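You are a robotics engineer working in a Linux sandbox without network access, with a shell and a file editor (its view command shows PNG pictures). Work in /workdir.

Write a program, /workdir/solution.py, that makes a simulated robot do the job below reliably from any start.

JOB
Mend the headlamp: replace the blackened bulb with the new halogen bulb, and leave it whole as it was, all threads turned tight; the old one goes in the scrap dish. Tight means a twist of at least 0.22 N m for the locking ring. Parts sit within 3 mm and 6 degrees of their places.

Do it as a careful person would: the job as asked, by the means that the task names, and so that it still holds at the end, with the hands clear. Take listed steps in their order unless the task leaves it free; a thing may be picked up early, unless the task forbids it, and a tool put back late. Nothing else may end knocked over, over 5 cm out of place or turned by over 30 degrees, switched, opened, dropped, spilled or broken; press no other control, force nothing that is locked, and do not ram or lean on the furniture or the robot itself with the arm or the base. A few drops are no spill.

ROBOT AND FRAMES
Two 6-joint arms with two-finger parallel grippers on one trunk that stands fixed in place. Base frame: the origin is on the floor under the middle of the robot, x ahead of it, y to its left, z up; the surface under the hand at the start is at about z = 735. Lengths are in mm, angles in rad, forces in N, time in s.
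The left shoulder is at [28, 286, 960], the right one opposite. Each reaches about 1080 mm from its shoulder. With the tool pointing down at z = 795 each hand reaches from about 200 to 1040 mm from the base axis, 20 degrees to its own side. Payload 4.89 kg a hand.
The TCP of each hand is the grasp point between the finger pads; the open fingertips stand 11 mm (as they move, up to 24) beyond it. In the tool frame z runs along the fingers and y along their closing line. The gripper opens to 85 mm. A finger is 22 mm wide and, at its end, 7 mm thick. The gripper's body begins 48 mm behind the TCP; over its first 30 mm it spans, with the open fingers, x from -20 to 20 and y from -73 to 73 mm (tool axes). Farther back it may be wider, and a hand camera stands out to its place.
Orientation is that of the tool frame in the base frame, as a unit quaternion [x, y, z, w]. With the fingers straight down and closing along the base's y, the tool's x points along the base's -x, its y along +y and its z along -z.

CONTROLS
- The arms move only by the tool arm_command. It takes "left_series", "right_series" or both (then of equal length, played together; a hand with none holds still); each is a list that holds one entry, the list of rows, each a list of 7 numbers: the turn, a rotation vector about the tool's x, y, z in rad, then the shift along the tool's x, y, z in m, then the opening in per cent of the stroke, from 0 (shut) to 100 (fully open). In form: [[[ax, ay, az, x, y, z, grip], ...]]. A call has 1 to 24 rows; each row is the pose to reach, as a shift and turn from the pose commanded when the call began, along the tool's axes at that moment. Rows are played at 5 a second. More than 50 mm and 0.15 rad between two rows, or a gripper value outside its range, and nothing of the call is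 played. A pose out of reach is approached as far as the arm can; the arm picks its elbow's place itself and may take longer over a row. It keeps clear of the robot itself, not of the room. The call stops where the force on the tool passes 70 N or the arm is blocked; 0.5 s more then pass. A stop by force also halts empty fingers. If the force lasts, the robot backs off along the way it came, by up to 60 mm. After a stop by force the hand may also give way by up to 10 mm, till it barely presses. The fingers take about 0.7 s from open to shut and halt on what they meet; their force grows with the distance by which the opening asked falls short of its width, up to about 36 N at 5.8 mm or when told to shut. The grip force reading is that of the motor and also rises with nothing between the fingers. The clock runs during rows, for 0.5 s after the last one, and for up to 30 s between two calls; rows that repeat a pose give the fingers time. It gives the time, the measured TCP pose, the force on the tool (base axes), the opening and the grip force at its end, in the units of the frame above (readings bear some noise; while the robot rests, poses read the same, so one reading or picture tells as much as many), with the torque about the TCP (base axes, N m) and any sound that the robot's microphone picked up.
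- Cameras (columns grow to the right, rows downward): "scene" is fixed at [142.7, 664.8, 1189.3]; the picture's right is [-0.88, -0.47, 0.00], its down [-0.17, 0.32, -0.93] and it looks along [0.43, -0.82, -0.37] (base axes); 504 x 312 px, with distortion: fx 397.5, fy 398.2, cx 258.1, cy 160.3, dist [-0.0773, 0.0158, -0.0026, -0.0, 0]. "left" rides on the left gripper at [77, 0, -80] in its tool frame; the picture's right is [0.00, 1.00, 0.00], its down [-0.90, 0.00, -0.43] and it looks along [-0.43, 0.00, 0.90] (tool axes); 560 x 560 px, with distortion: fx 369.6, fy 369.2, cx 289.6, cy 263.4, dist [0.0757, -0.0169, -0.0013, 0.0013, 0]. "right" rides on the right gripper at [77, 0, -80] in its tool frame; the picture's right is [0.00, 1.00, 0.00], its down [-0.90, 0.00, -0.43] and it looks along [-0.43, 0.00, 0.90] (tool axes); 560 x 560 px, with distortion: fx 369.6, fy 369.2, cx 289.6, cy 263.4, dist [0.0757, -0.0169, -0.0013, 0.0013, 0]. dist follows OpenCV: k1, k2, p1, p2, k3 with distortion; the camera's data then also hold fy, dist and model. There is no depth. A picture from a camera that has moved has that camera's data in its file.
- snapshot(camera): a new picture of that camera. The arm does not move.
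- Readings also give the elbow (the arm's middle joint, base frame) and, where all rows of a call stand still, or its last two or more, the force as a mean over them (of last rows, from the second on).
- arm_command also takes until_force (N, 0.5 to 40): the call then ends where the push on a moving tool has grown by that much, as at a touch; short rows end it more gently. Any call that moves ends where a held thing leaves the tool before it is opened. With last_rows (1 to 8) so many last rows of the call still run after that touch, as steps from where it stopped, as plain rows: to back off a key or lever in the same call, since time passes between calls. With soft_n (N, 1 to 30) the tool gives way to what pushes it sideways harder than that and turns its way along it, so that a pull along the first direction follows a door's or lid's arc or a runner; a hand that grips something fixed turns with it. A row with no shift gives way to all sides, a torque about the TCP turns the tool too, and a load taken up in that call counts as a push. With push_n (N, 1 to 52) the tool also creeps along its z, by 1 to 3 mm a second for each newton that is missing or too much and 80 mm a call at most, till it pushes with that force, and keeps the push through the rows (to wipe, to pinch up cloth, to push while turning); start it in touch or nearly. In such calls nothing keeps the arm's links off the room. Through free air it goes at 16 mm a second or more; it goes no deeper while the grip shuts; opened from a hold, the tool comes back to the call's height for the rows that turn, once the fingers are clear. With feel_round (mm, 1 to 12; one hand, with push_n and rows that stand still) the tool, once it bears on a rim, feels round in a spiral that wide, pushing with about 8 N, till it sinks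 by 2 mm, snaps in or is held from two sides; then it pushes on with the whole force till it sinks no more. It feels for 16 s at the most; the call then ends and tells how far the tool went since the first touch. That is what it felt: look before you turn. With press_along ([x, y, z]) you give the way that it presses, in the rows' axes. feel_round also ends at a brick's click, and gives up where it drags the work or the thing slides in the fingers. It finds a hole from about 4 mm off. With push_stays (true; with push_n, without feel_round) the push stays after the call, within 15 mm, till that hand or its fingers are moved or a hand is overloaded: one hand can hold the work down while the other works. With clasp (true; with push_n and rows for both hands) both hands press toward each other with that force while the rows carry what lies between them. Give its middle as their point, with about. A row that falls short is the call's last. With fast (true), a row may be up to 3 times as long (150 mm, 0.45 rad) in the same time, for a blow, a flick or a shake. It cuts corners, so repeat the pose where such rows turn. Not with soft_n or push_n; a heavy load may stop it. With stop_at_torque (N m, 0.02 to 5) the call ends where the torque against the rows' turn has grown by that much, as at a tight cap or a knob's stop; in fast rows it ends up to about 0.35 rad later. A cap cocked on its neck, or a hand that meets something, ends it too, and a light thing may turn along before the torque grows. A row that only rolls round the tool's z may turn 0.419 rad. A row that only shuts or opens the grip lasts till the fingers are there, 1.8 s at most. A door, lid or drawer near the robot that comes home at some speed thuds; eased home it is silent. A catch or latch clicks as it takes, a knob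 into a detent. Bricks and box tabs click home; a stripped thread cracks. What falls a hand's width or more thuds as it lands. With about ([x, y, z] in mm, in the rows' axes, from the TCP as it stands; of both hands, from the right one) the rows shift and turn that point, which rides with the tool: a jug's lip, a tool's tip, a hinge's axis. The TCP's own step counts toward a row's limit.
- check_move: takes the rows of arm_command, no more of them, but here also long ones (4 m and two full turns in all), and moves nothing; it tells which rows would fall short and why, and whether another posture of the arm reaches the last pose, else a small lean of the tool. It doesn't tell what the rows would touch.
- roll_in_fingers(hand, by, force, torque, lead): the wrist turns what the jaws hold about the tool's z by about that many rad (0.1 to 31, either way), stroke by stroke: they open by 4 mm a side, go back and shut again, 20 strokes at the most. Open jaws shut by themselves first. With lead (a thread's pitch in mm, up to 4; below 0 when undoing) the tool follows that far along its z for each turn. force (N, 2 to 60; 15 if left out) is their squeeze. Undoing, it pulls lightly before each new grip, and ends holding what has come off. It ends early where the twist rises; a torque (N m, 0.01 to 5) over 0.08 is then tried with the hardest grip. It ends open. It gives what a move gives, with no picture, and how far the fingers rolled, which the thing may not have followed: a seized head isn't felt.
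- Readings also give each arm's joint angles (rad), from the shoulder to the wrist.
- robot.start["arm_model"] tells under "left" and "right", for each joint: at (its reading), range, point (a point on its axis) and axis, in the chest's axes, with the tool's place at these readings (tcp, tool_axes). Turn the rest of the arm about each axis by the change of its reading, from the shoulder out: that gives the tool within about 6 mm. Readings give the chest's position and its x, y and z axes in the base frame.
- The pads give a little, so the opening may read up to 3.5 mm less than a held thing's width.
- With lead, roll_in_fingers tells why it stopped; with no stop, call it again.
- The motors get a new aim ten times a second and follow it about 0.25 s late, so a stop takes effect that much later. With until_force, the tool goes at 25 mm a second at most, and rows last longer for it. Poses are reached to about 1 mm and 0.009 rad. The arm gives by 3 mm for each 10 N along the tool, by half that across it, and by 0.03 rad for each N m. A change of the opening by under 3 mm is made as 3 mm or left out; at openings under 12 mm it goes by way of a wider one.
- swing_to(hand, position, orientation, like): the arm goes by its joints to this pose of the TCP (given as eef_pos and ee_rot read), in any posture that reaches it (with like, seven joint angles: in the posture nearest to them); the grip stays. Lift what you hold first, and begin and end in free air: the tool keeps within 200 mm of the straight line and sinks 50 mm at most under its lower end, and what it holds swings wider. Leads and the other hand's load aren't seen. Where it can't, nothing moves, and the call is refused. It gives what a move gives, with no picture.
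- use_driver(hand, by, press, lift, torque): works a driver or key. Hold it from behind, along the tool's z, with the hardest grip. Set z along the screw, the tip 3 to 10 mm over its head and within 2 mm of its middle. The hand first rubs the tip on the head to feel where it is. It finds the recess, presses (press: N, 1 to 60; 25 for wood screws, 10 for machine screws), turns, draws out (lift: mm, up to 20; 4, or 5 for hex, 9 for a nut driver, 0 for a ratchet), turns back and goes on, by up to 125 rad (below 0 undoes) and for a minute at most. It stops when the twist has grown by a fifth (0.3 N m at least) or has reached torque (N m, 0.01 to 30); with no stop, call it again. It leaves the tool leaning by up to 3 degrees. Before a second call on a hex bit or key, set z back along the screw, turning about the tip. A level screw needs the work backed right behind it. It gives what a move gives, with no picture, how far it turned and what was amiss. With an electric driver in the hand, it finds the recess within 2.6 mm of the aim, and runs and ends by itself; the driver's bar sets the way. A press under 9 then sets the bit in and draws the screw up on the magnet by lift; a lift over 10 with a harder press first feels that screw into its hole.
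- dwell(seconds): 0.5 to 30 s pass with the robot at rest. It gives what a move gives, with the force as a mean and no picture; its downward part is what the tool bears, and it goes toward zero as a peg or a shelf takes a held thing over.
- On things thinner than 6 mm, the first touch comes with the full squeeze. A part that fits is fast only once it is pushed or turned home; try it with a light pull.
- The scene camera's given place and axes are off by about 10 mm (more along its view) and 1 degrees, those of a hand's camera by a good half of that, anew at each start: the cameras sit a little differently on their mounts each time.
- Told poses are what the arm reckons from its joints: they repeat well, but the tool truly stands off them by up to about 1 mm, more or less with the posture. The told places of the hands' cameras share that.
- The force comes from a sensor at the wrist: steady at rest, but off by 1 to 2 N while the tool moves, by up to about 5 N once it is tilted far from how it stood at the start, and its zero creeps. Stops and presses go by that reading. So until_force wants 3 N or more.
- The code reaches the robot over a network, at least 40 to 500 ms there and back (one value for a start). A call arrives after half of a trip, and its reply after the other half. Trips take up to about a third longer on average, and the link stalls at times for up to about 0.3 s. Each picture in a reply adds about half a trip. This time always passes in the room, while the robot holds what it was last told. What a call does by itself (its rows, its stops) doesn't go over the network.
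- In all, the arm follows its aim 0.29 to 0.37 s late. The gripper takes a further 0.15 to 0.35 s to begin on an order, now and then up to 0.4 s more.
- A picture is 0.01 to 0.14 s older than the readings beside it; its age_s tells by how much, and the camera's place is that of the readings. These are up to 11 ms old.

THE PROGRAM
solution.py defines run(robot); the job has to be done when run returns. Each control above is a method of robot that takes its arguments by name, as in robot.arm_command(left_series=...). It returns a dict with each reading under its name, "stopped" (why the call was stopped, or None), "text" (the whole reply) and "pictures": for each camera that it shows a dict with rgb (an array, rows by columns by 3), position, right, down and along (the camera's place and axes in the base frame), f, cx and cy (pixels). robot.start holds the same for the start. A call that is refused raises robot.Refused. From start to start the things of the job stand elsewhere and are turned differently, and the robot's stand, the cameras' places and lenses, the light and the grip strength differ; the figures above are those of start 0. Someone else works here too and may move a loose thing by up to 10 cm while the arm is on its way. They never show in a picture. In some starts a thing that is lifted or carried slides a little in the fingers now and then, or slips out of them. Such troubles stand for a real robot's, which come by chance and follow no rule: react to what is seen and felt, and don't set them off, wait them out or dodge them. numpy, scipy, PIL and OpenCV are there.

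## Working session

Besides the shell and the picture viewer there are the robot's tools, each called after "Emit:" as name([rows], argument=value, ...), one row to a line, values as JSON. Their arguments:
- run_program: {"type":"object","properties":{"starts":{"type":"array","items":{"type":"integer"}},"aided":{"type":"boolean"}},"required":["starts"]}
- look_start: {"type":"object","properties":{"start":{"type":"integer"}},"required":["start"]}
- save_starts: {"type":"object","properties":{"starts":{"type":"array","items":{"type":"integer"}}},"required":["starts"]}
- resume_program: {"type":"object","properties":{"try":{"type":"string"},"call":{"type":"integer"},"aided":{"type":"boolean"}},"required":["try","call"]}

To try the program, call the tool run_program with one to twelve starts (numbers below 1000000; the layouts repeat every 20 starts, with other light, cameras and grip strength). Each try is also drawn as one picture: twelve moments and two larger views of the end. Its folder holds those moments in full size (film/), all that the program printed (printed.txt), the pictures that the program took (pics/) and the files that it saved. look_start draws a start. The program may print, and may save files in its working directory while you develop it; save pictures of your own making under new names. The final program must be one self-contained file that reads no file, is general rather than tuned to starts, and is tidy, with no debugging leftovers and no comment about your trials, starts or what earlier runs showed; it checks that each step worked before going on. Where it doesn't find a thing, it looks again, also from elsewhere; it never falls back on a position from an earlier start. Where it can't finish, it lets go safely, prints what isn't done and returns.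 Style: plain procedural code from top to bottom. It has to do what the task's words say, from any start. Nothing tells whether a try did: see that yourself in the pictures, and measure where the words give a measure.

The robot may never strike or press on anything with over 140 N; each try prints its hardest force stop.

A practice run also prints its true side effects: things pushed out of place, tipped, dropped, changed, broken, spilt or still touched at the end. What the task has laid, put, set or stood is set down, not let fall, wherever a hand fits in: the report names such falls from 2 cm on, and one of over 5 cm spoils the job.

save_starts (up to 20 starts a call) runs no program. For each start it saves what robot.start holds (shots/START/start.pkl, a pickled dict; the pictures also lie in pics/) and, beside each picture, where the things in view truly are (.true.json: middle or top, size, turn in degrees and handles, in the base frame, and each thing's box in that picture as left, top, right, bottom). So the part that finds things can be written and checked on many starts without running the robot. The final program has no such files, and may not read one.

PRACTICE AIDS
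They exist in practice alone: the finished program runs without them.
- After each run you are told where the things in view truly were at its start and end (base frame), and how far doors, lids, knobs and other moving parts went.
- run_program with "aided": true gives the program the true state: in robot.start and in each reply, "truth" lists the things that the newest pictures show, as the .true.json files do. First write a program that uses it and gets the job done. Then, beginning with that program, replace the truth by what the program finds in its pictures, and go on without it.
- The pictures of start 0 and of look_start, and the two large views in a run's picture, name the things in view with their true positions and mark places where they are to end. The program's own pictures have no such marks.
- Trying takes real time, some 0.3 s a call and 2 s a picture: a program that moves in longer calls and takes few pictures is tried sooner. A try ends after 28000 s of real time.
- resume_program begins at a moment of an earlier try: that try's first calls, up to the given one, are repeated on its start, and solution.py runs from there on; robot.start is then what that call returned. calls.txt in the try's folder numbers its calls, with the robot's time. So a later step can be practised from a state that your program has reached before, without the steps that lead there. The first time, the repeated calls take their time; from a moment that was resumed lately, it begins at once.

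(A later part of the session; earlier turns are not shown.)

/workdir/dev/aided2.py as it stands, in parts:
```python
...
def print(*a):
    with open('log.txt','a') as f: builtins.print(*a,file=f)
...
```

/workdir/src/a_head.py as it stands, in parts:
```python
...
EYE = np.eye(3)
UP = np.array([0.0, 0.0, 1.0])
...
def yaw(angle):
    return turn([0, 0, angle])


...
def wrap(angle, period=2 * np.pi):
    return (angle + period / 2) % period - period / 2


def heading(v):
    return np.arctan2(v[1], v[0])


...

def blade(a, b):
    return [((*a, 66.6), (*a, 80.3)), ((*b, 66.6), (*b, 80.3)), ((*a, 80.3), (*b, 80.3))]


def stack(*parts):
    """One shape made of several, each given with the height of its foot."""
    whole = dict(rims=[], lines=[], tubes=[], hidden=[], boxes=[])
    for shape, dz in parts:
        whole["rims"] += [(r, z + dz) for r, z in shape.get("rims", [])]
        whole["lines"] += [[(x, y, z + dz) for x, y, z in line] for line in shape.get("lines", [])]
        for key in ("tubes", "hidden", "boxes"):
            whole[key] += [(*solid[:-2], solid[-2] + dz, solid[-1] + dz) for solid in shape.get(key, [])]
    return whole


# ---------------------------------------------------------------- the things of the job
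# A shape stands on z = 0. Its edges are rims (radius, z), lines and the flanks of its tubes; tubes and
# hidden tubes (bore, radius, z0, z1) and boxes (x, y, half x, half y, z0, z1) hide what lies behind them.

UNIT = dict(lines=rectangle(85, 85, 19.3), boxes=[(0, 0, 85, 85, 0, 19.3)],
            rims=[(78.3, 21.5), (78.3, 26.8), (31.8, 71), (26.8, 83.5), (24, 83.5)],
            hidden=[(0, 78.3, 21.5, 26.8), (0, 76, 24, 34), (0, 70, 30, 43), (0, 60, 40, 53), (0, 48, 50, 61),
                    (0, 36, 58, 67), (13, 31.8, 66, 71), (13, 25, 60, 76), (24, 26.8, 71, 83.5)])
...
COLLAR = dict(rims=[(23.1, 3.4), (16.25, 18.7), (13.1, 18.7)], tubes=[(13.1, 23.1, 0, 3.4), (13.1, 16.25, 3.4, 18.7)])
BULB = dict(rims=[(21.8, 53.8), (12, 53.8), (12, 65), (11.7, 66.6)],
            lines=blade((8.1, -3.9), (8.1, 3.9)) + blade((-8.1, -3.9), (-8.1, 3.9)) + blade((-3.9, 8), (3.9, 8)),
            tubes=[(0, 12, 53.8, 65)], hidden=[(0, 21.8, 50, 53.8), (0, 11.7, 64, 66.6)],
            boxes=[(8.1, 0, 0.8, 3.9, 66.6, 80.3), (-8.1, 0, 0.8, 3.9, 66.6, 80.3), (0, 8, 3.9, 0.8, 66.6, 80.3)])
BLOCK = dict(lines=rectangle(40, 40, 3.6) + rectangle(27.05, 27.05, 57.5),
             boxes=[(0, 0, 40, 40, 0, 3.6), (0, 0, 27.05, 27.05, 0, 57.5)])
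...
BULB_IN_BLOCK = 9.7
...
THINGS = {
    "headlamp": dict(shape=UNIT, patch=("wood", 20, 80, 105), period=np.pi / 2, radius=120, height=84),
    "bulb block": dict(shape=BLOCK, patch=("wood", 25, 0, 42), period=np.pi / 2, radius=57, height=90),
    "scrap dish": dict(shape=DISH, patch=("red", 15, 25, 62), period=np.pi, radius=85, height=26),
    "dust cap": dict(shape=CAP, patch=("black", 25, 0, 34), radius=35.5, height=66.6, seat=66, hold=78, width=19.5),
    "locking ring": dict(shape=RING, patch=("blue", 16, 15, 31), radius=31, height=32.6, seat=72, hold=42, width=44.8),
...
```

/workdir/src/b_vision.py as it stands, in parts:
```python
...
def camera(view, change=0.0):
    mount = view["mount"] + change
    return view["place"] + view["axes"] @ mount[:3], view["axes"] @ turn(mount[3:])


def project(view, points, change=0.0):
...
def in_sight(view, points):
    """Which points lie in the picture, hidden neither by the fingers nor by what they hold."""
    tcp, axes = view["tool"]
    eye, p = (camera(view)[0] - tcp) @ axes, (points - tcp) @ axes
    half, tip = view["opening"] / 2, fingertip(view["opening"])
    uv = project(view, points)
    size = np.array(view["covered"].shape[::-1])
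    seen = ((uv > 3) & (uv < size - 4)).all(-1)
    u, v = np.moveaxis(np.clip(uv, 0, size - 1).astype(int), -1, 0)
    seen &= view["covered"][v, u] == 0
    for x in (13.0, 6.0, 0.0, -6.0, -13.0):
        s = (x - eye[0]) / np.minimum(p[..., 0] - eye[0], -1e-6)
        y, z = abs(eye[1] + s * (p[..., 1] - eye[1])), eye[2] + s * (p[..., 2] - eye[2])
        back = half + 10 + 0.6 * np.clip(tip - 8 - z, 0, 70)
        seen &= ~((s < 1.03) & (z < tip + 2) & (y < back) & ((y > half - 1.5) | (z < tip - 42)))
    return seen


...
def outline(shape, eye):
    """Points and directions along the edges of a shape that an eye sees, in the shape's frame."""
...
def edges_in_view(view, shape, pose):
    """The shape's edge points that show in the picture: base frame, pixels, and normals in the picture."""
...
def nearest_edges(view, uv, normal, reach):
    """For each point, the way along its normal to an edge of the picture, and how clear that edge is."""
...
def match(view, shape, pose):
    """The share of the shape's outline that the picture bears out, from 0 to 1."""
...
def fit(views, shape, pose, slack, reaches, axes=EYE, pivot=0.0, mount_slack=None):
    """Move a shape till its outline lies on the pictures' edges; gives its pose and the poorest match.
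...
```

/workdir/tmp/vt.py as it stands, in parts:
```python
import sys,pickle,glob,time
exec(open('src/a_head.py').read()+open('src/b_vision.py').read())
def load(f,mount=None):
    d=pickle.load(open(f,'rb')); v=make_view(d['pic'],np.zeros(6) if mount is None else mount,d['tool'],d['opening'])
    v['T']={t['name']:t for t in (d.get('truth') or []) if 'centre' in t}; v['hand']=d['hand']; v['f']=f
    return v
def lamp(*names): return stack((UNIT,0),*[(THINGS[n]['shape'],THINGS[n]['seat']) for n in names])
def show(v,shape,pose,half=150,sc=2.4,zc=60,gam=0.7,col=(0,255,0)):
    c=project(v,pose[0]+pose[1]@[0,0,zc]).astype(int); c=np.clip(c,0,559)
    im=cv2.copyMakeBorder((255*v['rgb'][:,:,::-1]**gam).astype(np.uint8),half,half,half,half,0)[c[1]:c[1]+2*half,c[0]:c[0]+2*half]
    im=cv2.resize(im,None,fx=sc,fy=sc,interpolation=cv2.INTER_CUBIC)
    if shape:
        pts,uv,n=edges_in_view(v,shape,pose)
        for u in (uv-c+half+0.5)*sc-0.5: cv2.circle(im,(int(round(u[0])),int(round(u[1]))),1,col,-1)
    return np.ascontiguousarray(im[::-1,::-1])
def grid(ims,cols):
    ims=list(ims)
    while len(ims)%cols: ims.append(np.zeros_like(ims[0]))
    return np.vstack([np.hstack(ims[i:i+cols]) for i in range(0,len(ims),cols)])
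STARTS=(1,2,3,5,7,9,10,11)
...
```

View /workdir/tmp/m.png

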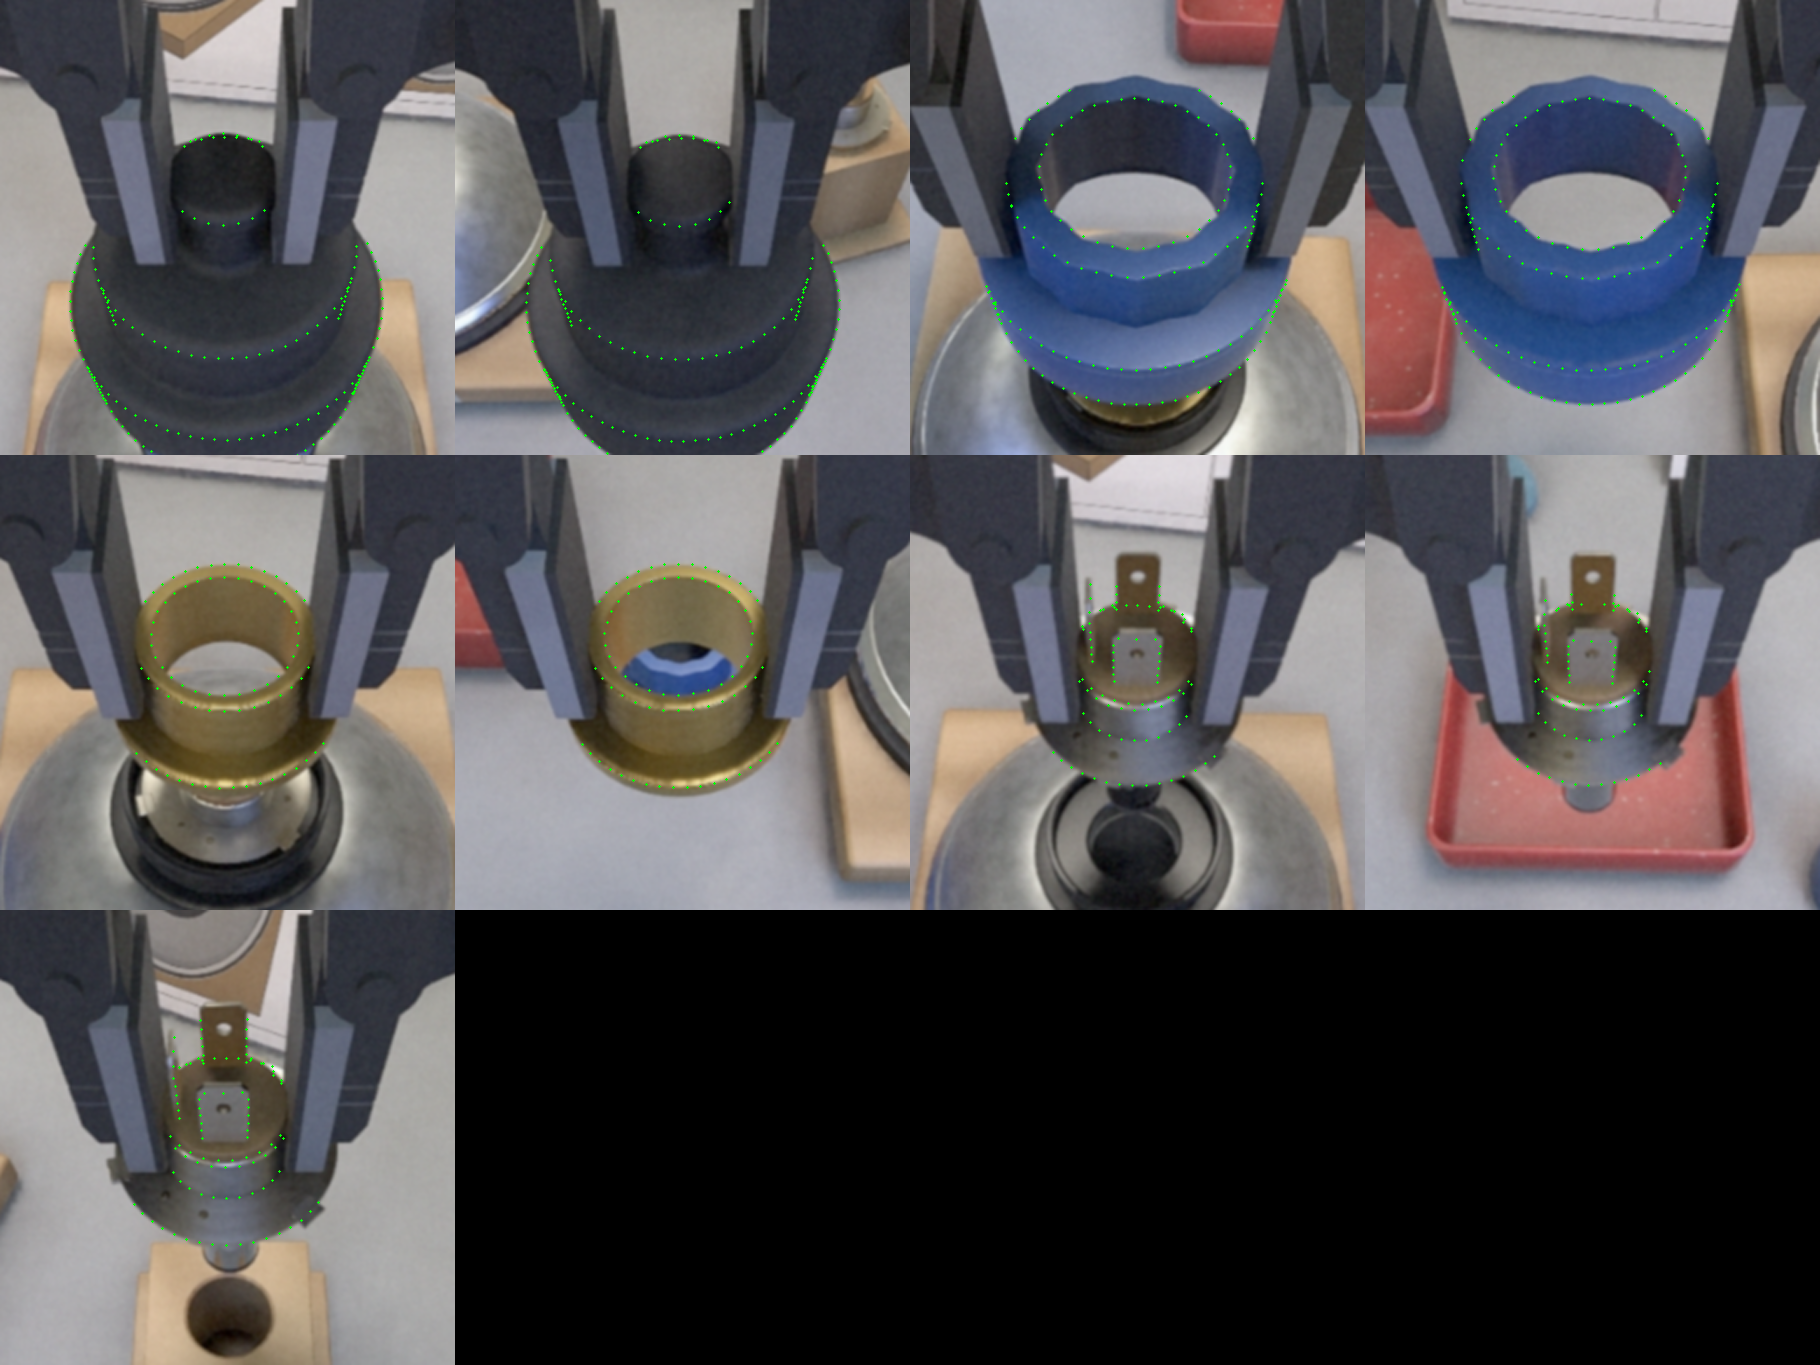

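```bash
cd /workdir; cat > tmp/t4.py <<'E'
exec(open('tmp/vt.py').read())
cal=pickle.load(open('tmp/cal.pkl','rb'))
ims=[]
for s in (2,5):
    for pat,nm,h in (('*near_bulb',0,62),('*near_bulb',1,62),('*laid',0,75),('*held_bulb',3,110)):
        f=sorted(glob.glob(f'runs/015_start{s}/{pat}.pkl'))[nm]
        v=load(f); v['mount']=cal[s,v['hand']].copy()
        T=v['T']['halogen bulb' if v['hand']=='right' else 'blackened bulb']; print(f,T)
        c=np.array(T['centre']); 
        ims.append(cv2.resize(show(v,None,(c,EYE),half=h,sc=4,zc=20 if 'near' in f else 0,gam=0.9),(460,460)))
cv2.imwrite('tmp/m.png',grid(ims,4))
E
python3 tmp/t4.py
```

```text
runs/015_start2/024_near_bulb.pkl {'name': 'blackened bulb', 'centre': [516.0, 16.0, 803.0], 'size': [45.0, 45.0, 80.0], 'yaw': -90.0, 'tilt': 180, 'foot_top_z': [763.0, 843.0]}
runs/015_start2/032_near_bulb.pkl {'name': 'halogen bulb', 'centre': [545.0, -187.0, 785.0], 'size': [45.0, 45.0, 80.0], 'yaw': -72.0, 'tilt': 180, 'foot_top_z': [745.0, 825.0]}
runs/015_start2/030_laid.pkl {'name': 'blackened bulb', 'centre': [587.0, 269.0, 755.0], 'size': [45.0, 45.0, 80.0], 'yaw': 49.0, 'tilt': 108, 'foot_top_z': [713.0, 797.0]}
runs/015_start2/029_held_bulb.pkl {'name': 'blackened bulb', 'centre': [578.0, 282.0, 845.0], 'size': [45.0, 45.0, 80.0], 'yaw': 61.0, 'tilt': 128, 'foot_top_z': [803.0, 887.0]}
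runs/015_start5/024_near_bulb.pkl {'name': 'blackened bulb', 'centre': [516.0, -34.0, 803.0], 'size': [45.0, 45.0, 80.0], 'yaw': -90.0, 'tilt': 180, 'foot_top_z': [763.0, 843.0]}
runs/015_start5/032_near_bulb.pkl {'name': 'halogen bulb', 'centre': [514.0, -275.0, 785.0], 'size': [45.0, 45.0, 80.0], 'yaw': -97.0, 'tilt': 180, 'foot_top_z': [745.0, 825.0]}
runs/015_start5/030_laid.pkl {'name': 'blackened bulb', 'centre': [588.0, 236.0, 754.0], 'size': [45.0, 45.0, 80.0], 'yaw': 44.0, 'tilt': 108, 'foot_top_z': [712.0, 797.0]}
runs/015_start5/029_held_bulb.pkl {'name': 'blackened bulb', 'centre': [583.0, 249.0, 846.0], 'size': [45.0, 45.0, 80.0], 'yaw': 58.0, 'tilt': 128, 'foot_top_z': [803.0, 888.0]}
```

View /workdir/tmp/m.png

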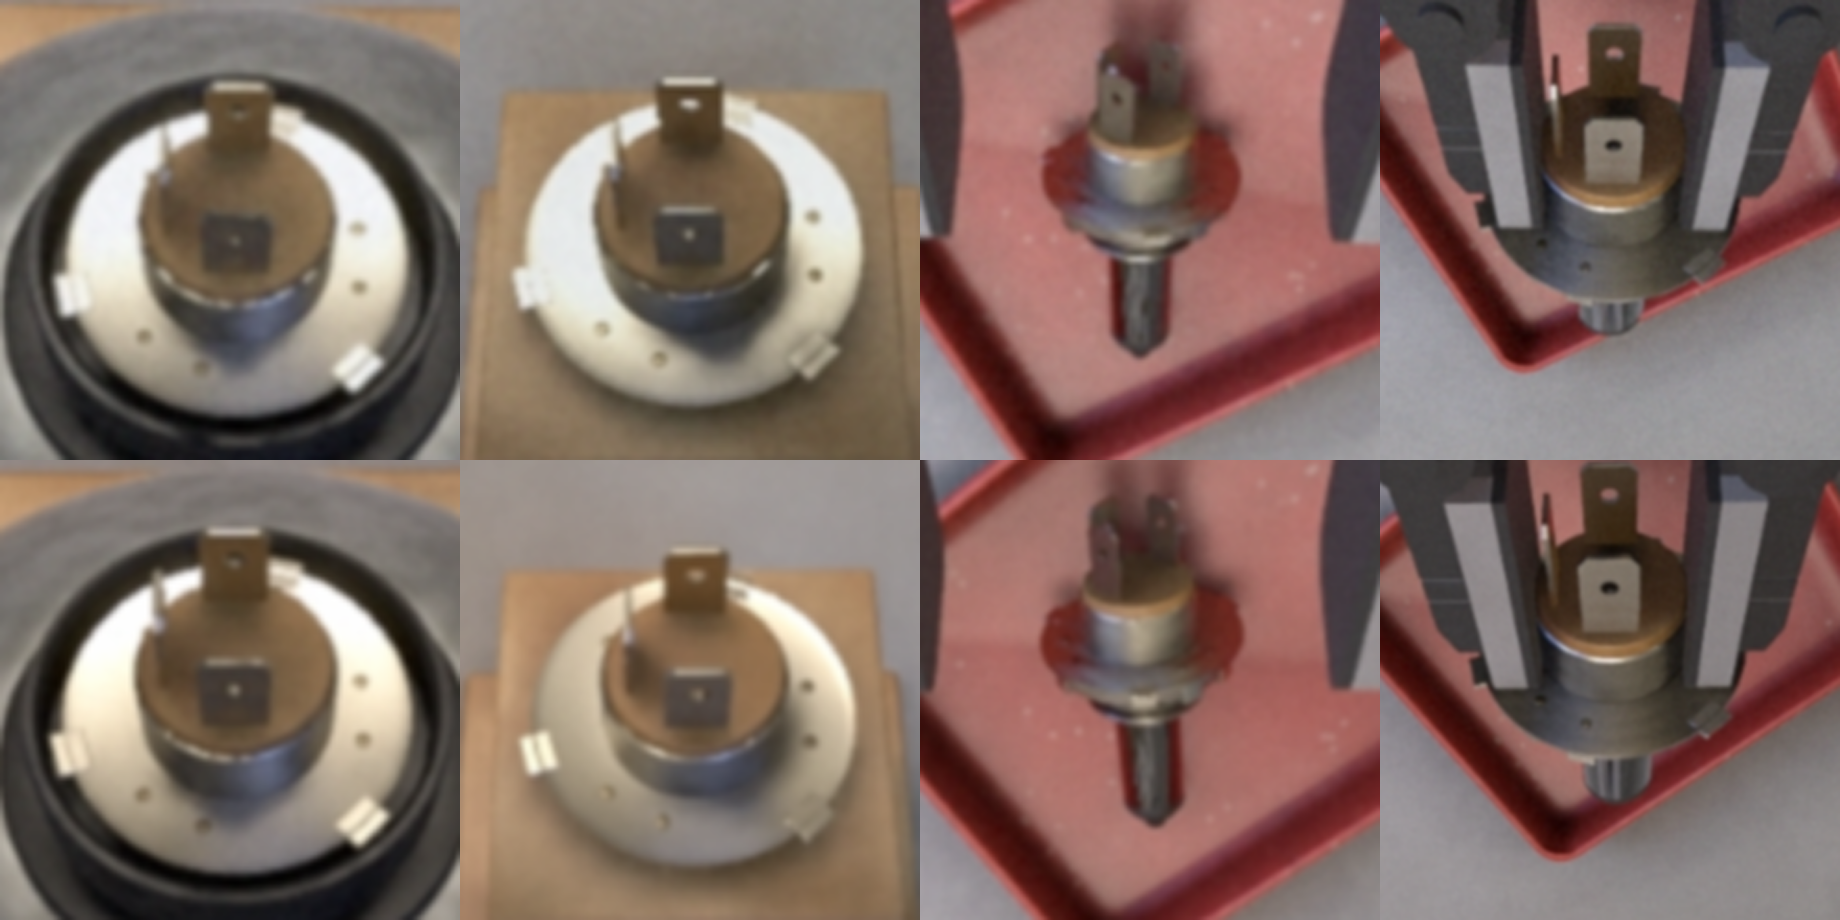

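```bash
cd /workdir; sed -i 's/(z < tip - 42)/(z < tip - 52)/' src/b_vision.py; cat > tmp/t5.py <<'E'
exec(open('tmp/vt.py').read())
cal=pickle.load(open('tmp/cal.pkl','rb'))
def bulb(P):
    def bl(a,b): return [((*a,P['z2']+.5),(*a,P['z3']-1)),((*b,P['z2']+.5),(*b,P['z3']-1)),((*a,P['z3']),(*b,P['z3']))]
    a,b,w=P['a'],P['b'],P['w']
    return dict(rims=[(P['rf'],P['zf']),(P['rc'],P['zc0']),(P['rp'],P['z2']),(P['rg'],P['zg'])],
      lines=bl((a,-w),(a,w))+bl((-a,-w),(-a,w))+bl((-w,b),(w,b)),tubes=[(0,P['rc'],P['zc0'],P['z2']-1.5),(0,P['rg'],P['zg'],38)],hidden=[(0,P['rf'],P['zf']-1.5,P['zf']),(0,P['rp'],60,P['z2']),(0,17,48,53),(0,12,38,50)],
      boxes=[(a,0,.8,w,P['z2'],P['z3']),(-a,0,.8,w,P['z2'],P['z3']),(0,b,w,.8,P['z2'],P['z3'])])
P=dict(rf=21.8,zf=53.8,rc=11.8,zc0=53.8,rp=11.5,z2=66.6,a=8.1,b=8,w=3.9,z3=80.3,rg=6,zg=3)
groups=[]
for s in STARTS:
  for hand,name in (('left','blackened bulb'),('right','halogen bulb')):
    vs=[load(f) for f in sorted(glob.glob(f'runs/015_start{s}/*_bulb.pkl'))]; vs=[v for v in vs if v['hand']==hand]
    for v in vs: v['mount']=cal[s,hand].copy()
    g=[v for v in vs if 'grip' in v['f']][0]; n=[v for v in vs if 'near' in v['f']][0]
    T=n['T'][name]; po=(np.array([*T['centre'][:2],763.0 if hand=='left' else 744.8]),yaw(np.radians(T['yaw']+90)))
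    groups.append([[n,g],po,[1,1,0.4,0.005,0.005,0.02],s,hand])
    p,R=g['tool']; hp=R.T@(po[0]-p); hR=R.T@po[1]
    for v in [v for v in vs if 'held' in v['f']][:2]:
        p,R=v['tool']; groups.append([[v],(p+R@hp,R@hR),[1,1,0.4,0.005,0.005,0.02],s,hand])
names=list(P); P0=dict(P)
for reach in (6,5,4,3,3,2,2):
    H=np.eye(len(names))/4; b=np.array([(P0[k]-P[k])/4 for k in names]); sh=bulb(P); Q=[]
    for g in groups:
        po,q=fit(g[0],sh,g[1],g[2],[6,4,reach],pivot=60); Q.append(q)
        for v in g[0]:
            eye=(camera(v)[0]-po[0])@po[1]
            pts,uv,n=edges_in_view(v,sh,po); s_,w=nearest_edges(v,uv,n,reach); w=w/(1+(2*s_/reach)**2)**2
            J=[]
            for k in names:
                a,_=outline(bulb({**P,k:P[k]+0.01}),eye); a=a@po[1].T+po[0]
                dd=np.linalg.norm(pts[:,None]-a[None],axis=2); p2=np.where((dd.min(1)<0.03)[:,None],a[dd.argmin(1)],pts)
                J.append(((project(v,p2)-uv)*n).sum(1)/0.01)
            J=np.array(J); H+=(J*w)@J.T*.3; b+=(J*w)@s_*.3
    d=np.linalg.solve(H,b)
    for k,x in zip(names,d): P[k]+=x
    print(np.mean(Q).round(3),{k:round(float(x),2) for k,x in P.items()})
ims=[]
for g in groups[6:12]:
    po,q=fit(g[0],bulb(P),g[1],g[2],[6,4,2],pivot=60)
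    for v in g[0]: ims.append(show(v,bulb(P),po,half=100,sc=2.3,zc=55))
cv2.imwrite('tmp/m.png',grid(ims,4))
E
python3 tmp/t5.py
```

```text
0.367 {'rf': 21.86, 'zf': 53.91, 'rc': 11.81, 'zc0': 53.56, 'rp': 11.69, 'z2': 66.14, 'a': 8.14, 'b': 7.99, 'w': 3.93, 'z3': 80.49, 'rg': 6.22, 'zg': 4.57}
0.389 {'rf': 21.9, 'zf': 53.98, 'rc': 11.83, 'zc0': 53.45, 'rp': 11.79, 'z2': 65.86, 'a': 8.15, 'b': 7.98, 'w': 3.95, 'z3': 80.56, 'rg': 6.38, 'zg': 5.75}
0.399 {'rf': 21.93, 'zf': 54.0, 'rc': 11.85, 'zc0': 53.41, 'rp': 11.82, 'z2': 65.69, 'a': 8.15, 'b': 7.97, 'w': 3.96, 'z3': 80.57, 'rg': 6.52, 'zg': 6.56}
0.409 {'rf': 21.95, 'zf': 54.0, 'rc': 11.86, 'zc0': 53.35, 'rp': 11.83, 'z2': 65.57, 'a': 8.15, 'b': 7.97, 'w': 3.97, 'z3': 80.55, 'rg': 6.63, 'zg': 7.1}
0.41 {'rf': 21.96, 'zf': 53.99, 'rc': 11.88, 'zc0': 53.31, 'rp': 11.84, 'z2': 65.48, 'a': 8.15, 'b': 7.97, 'w': 3.97, 'z3': 80.53, 'rg': 6.75, 'zg': 7.62}
0.407 {'rf': 21.97, 'zf': 53.99, 'rc': 11.87, 'zc0': 53.25, 'rp': 11.84, 'z2': 65.43, 'a': 8.15, 'b': 7.97, 'w': 3.97, 'z3': 80.51, 'rg': 6.81, 'zg': 7.81}
0.406 {'rf': 21.98, 'zf': 53.97, 'rc': 11.88, 'zc0': 53.22, 'rp': 11.84, 'z2': 65.38, 'a': 8.15, 'b': 7.96, 'w': 3.98, 'z3': 80.5, 'rg': 6.87, 'zg': 7.97}
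```

View /workdir/tmp/m.png

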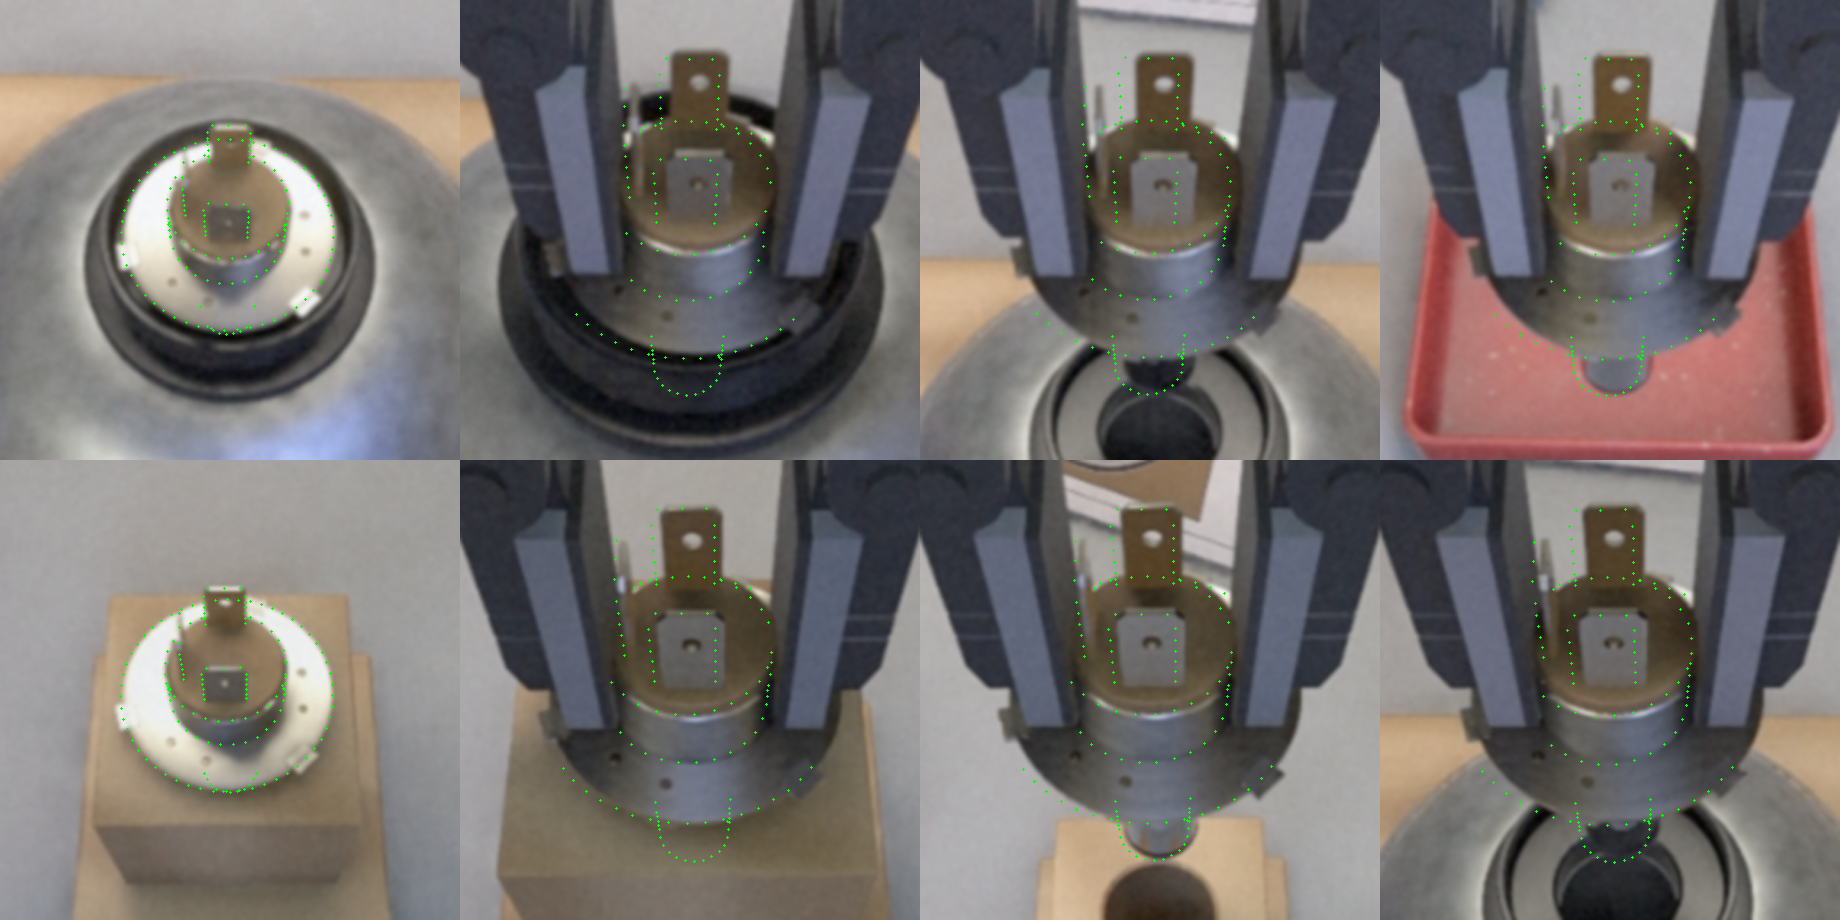

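```bash
cd /workdir; python3 - <<'E'
s=open('tmp/t5.py').read()
s=s.replace("groups.append([[n,g],po,[1,1,0.4,0.005,0.005,0.02],s,hand])","groups.append([[n],po,[1,1,0.3,0.002,0.002,0.02],s,hand])")
s=s.replace("hR=R.T@po[1]","hR=R.T@po[1]; hp[1]=0")
s=s.replace("groups.append([[v],(p+R@hp,R@hR),[1,1,0.4,0.005,0.005,0.02],s,hand])","groups.append([[v],(p+R@hp,R@hR),[1,1,0.3,0.003,0.003,0.02],s,hand])")
s=s.replace("[6,4,reach]","[12,6,4,reach]").replace("[6,4,2]","[12,6,4,2]").replace("(0,17,48,53)","(0,19,46,53)").replace("rg=6,zg=3","rg=6.8,zg=8").replace("z2=66.6","z2=65.5")
open('tmp/t5.py','w').write(s)
E
python3 tmp/t5.py
```

```text
0.661 {'rf': 21.89, 'zf': 53.97, 'rc': 11.92, 'zc0': 53.74, 'rp': 11.75, 'z2': 65.54, 'a': 8.23, 'b': 8.1, 'w': 3.94, 'z3': 80.34, 'rg': 7.04, 'zg': 9.05}
0.691 {'rf': 21.91, 'zf': 54.08, 'rc': 11.94, 'zc0': 53.74, 'rp': 11.84, 'z2': 65.53, 'a': 8.33, 'b': 8.2, 'w': 3.95, 'z3': 80.29, 'rg': 7.16, 'zg': 9.41}
0.699 {'rf': 21.91, 'zf': 54.15, 'rc': 11.95, 'zc0': 53.74, 'rp': 11.87, 'z2': 65.51, 'a': 8.39, 'b': 8.34, 'w': 3.95, 'z3': 80.23, 'rg': 7.21, 'zg': 9.56}
0.707 {'rf': 21.91, 'zf': 54.19, 'rc': 11.95, 'zc0': 53.72, 'rp': 11.88, 'z2': 65.5, 'a': 8.42, 'b': 8.54, 'w': 3.94, 'z3': 80.22, 'rg': 7.25, 'zg': 9.63}
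0.718 {'rf': 21.9, 'zf': 54.22, 'rc': 11.95, 'zc0': 53.73, 'rp': 11.89, 'z2': 65.5, 'a': 8.43, 'b': 8.66, 'w': 3.94, 'z3': 80.22, 'rg': 7.27, 'zg': 9.66}
0.715 {'rf': 21.9, 'zf': 54.23, 'rc': 11.95, 'zc0': 53.72, 'rp': 11.88, 'z2': 65.49, 'a': 8.44, 'b': 8.7, 'w': 3.94, 'z3': 80.22, 'rg': 7.28, 'zg': 9.59}
0.715 {'rf': 21.89, 'zf': 54.24, 'rc': 11.95, 'zc0': 53.71, 'rp': 11.88, 'z2': 65.48, 'a': 8.45, 'b': 8.72, 'w': 3.93, 'z3': 80.23, 'rg': 7.29, 'zg': 9.56}
```

View /workdir/tmp/m.png

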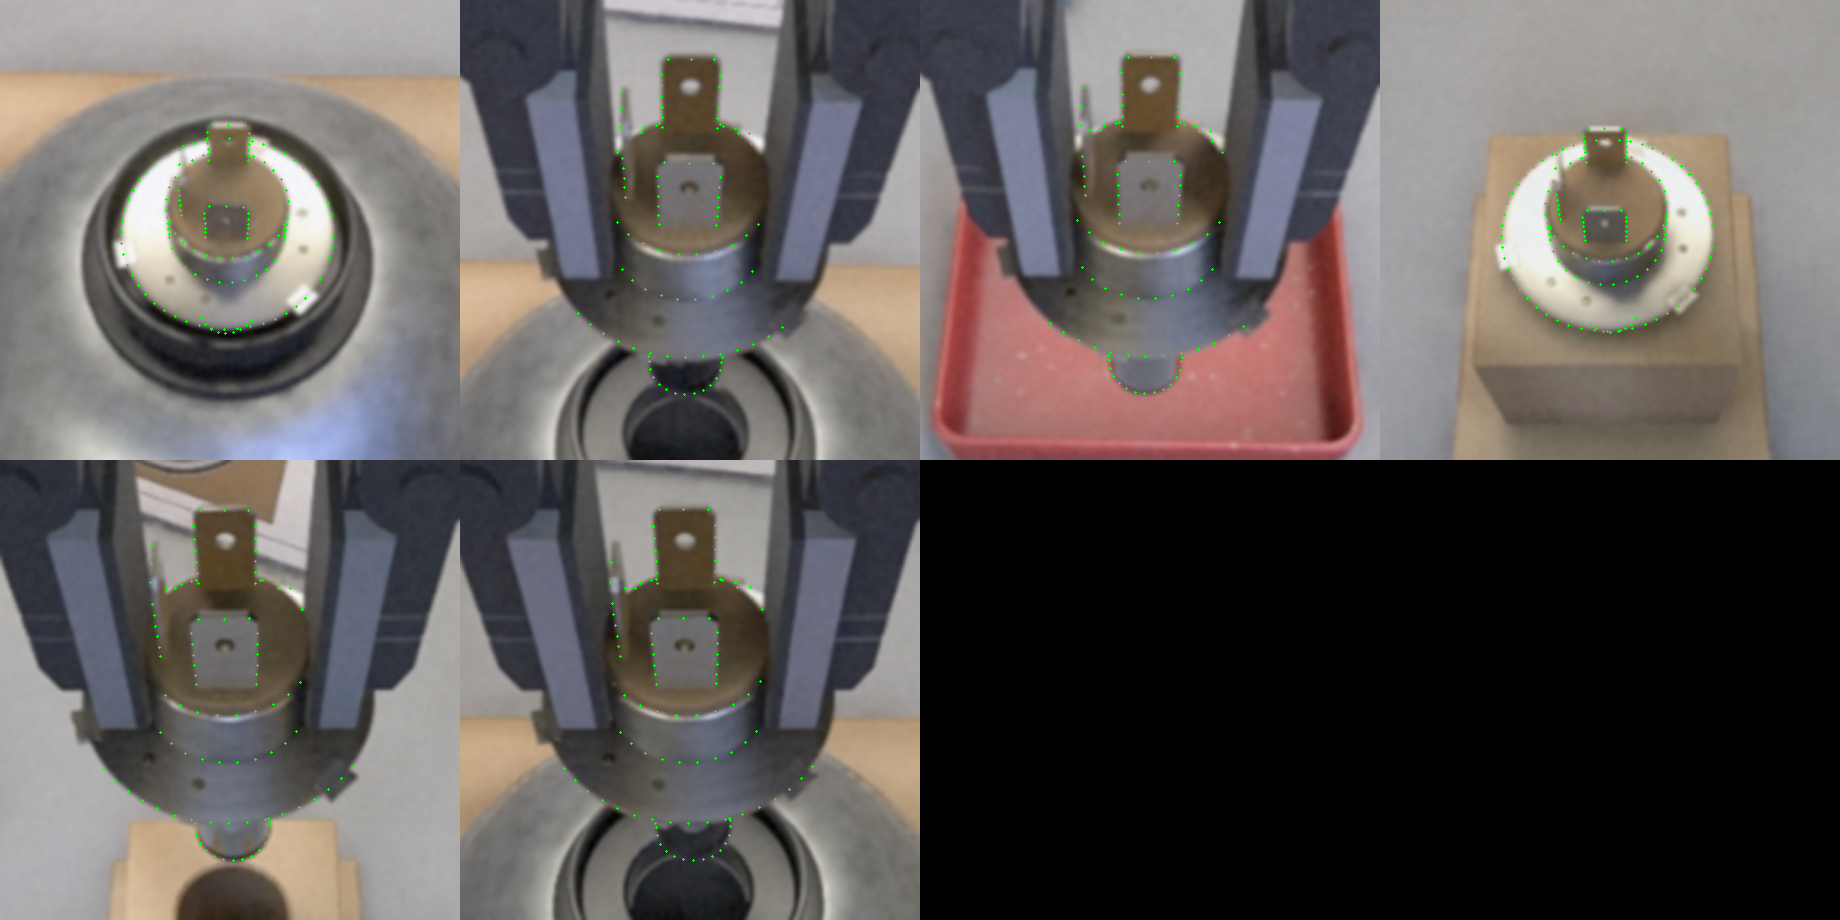

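```bash
cd /workdir; python3 - <<'E'
s=open('src/a_head.py').read()
i=s.index('def blade'); j=s.index('def stack')
s=s[:i]+'''def blade(a, b):
    return [((*a, 66), (*a, 79.2)), ((*b, 66), (*b, 79.2)), ((*a, 80.2), (*b, 80.2))]


'''+s[j:]
i=s.index('BULB = dict'); j=s.index('BLOCK = dict')
s=s[:i]+'''BULB = dict(rims=[(7.3, 9.6), (21.9, 54.2), (11.95, 53.7), (11.9, 65.5)],
            lines=blade((8.4, -3.9), (8.4, 3.9)) + blade((-8.4, -3.9), (-8.4, 3.9)) + blade((-3.9, 8.6), (3.9, 8.6)),
            tubes=[(0, 7.3, 9.6, 38), (0, 11.9, 53.7, 64)],
            hidden=[(0, 12, 38, 50), (0, 19, 46, 53), (0, 21.9, 52.5, 54.2), (0, 11.9, 60, 65.5)],
            boxes=[(8.4, 0, 0.8, 3.9, 65.5, 80.2), (-8.4, 0, 0.8, 3.9, 65.5, 80.2), (0, 8.6, 3.9, 0.8, 65.5, 80.2)])
'''+s[j:]
s=s.replace('''    return whole

''','''    return whole


def bulk(shape):
    """A shape without edges: it only hides others."""
    return dict(hidden=shape.get("tubes", []) + shape.get("hidden", []), boxes=shape.get("boxes", []))

''',1)
open('src/a_head.py','w').write(s)
E
cat > tmp/t6.py <<'E'
exec(open('tmp/vt.py').read())
cal=pickle.load(open('tmp/cal.pkl','rb'))
for s in STARTS:
  for f in sorted(glob.glob(f'runs/015_start{s}/*near_bulb.pkl')+glob.glob(f'runs/015_start{s}/*held_bulb.pkl')[:1]):
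    v=load(f); v['mount']=cal[s,v['hand']].copy()
    T=v['T']['halogen bulb' if v['hand']=='right' else 'blackened bulb']
    base=stack((BULB,0),(bulk(BLOCK),-BULB_IN_BLOCK)) if 'near' in f else BULB
    po=(np.array(T['centre'])-[0,0,40],EYE)
    po,q=fit([v],{**base,'lines':[],'boxes':base['boxes'][3:]},po,[3,3,0.5,0,0,0],[12,5,3])
    bl={**bulk(base),'lines':BULB['lines']}
    A=np.radians(np.arange(0,360,8)); sc=[]
    for a in A:
        p2,q2=fit([v],base,(po[0],yaw(a)),[0.2,0.2,0,0,0,0.08],[4,2]); sc.append((match(v,bl,p2),np.degrees(wrap(heading(p2[1][:,0])-np.radians(T['yaw']+90)))))
    sc=np.array(sc); b=sc[sc[:,0].argmax()]; o=sc[abs(wrap(sc[:,1]-b[1],360))>20]; o=o[o[:,0].argmax()]
    print(s,v['hand'],f[-13:-9],round(q,2),b,o)
# presence
N={'cap':'dust cap','ring':'locking ring','collar':'pressure collar','bulb':'old bulb'}
for s in STARTS:
    out=[]
    for part in N:
        f=sorted(glob.glob(f'runs/015_start{s}/*near_{part}.pkl'))[0]
        v=load(f); v['mount']=cal[s,v['hand']].copy(); T=v['T']['headlamp unit']
        lp,q=fit([v],lamp(N[part]),(np.array([*T['centre'][:2],735]),EYE),[5,5,0,0,0,.03],[12,5,3,2])
        r=[]
        for n in N.values():
            th=THINGS[n]; sh=stack((th['shape'],0),(bulk(UNIT),-th['seat']))
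            p,q2=fit([v],sh,(lp[0]+th['seat']*UP,EYE),[1,1,0.5,.005,.005,0],[4,3,2]); r.append(f'{q2:.2f}'+('*' if n==N[part] else ''))
        out.append(f'L{q:.2f} '+' '.join(r))
    print(s,' | '.join(out))
E
python3 tmp/t6.py
```

```text
1 left near 0.74 [ 0.71 -0.33] [   0.57 -179.88]
1 left held 0.21 [ 0.22 53.67] [  0.17 141.44]
1 right near 0.7 [ 0.88 -0.67] [ 0.7  89.88]
2 left near 0.81 [0.72 2.21] [   0.57 -179.18]
2 left held 0.16 [  0.14 -94.82] [ 0.1  98.24]
2 right near 0.8 [ 0.86 -0.84] [  0.68 179.51]
3 left near 0.79 [0.83 0.35] [ 0.68 90.07]
3 left held 0.3 [ 0.15 68.27] [   0.13 -107.26]
3 right near 0.7 [ 0.81 -0.93] [  0.62 179.52]
5 left near 0.82 [0.78 0.55] [ 0.65 90.08]
5 left held 0.24 [   0.26 -140.05] [ 0.22 36.2 ]
5 right near 0.73 [ 0.86 -1.48] [  0.68 178.94]
7 left near 0.82 [ 0.85 -0.5 ] [  0.69 179.13]
7 left held 0.18 [  0.24 129.03] [ 0.22 41.02]
7 right near 0.76 [ 0.84 -0.08] [   0.69 -179.57]
9 left near 0.78 [ 0.76 -0.18] [  0.61 179.48]
9 left held 0.19 [ 0.1 11.1] [   0.09 -175.14]
9 right near 0.72 [ 0.78 -0.07] [   0.62 -179.1 ]
10 left near 0.81 [0.73 0.77] [ 0.6  90.18]
10 left held 0.2 [   0.13 -135.31] [ 0.12 42.81]
10 right near 0.77 [0.83 0.38] [   0.66 -179.  ]
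11 left near 0.8 [0.73 0.41] [ 0.62 90.05]
11 left held 0.27 [ 0.16 55.81] [   0.14 -128.62]
11 right near 0.71 [ 0.84 -0.56] [  0.66 178.29]
1 L0.89 0.85* 0.10 0.02 0.04 | L0.84 0.19 0.77* 0.65 0.47 | L0.85 0.17 0.44 0.90* 0.55 | L0.77 0.12 0.34 0.33 0.75*
2 L0.90 0.87* 0.14 0.05 0.05 | L0.88 0.22 0.82* 0.65 0.53 | L0.86 0.22 0.49 0.93* 0.56 | L0.79 0.20 0.34 0.34 0.80*
3 L0.90 0.86* 0.11 0.07 0.10 | L0.88 0.22 0.83* 0.67 0.54 | L0.85 0.25 0.45 0.94* 0.62 | L0.81 0.20 0.34 0.32 0.81*
5 L0.90 0.86* 0.12 0.02 0.03 | L0.87 0.18 0.79* 0.63 0.53 | L0.87 0.18 0.47 0.93* 0.52 | L0.80 0.21 0.34 0.33 0.83*
7 L0.92 0.89* 0.15 0.02 0.02 | L0.87 0.20 0.78* 0.66 0.52 | L0.90 0.20 0.46 0.92* 0.49 | L0.80 0.21 0.35 0.34 0.83*
9 L0.89 0.83* 0.13 0.04 0.05 | L0.86 0.21 0.78* 0.69 0.47 | L0.88 0.21 0.42 0.89* 0.50 | L0.80 0.18 0.36 0.34 0.81*
10 L0.90 0.85* 0.13 0.04 0.04 | L0.86 0.22 0.79* 0.68 0.43 | L0.88 0.23 0.42 0.92* 0.47 | L0.81 0.19 0.35 0.37 0.81*
11 L0.91 0.88* 0.13 0.02 0.03 | L0.88 0.18 0.82* 0.65 0.54 | L0.88 0.20 0.47 0.93* 0.57 | L0.81 0.16 0.35 0.33 0.81*
```

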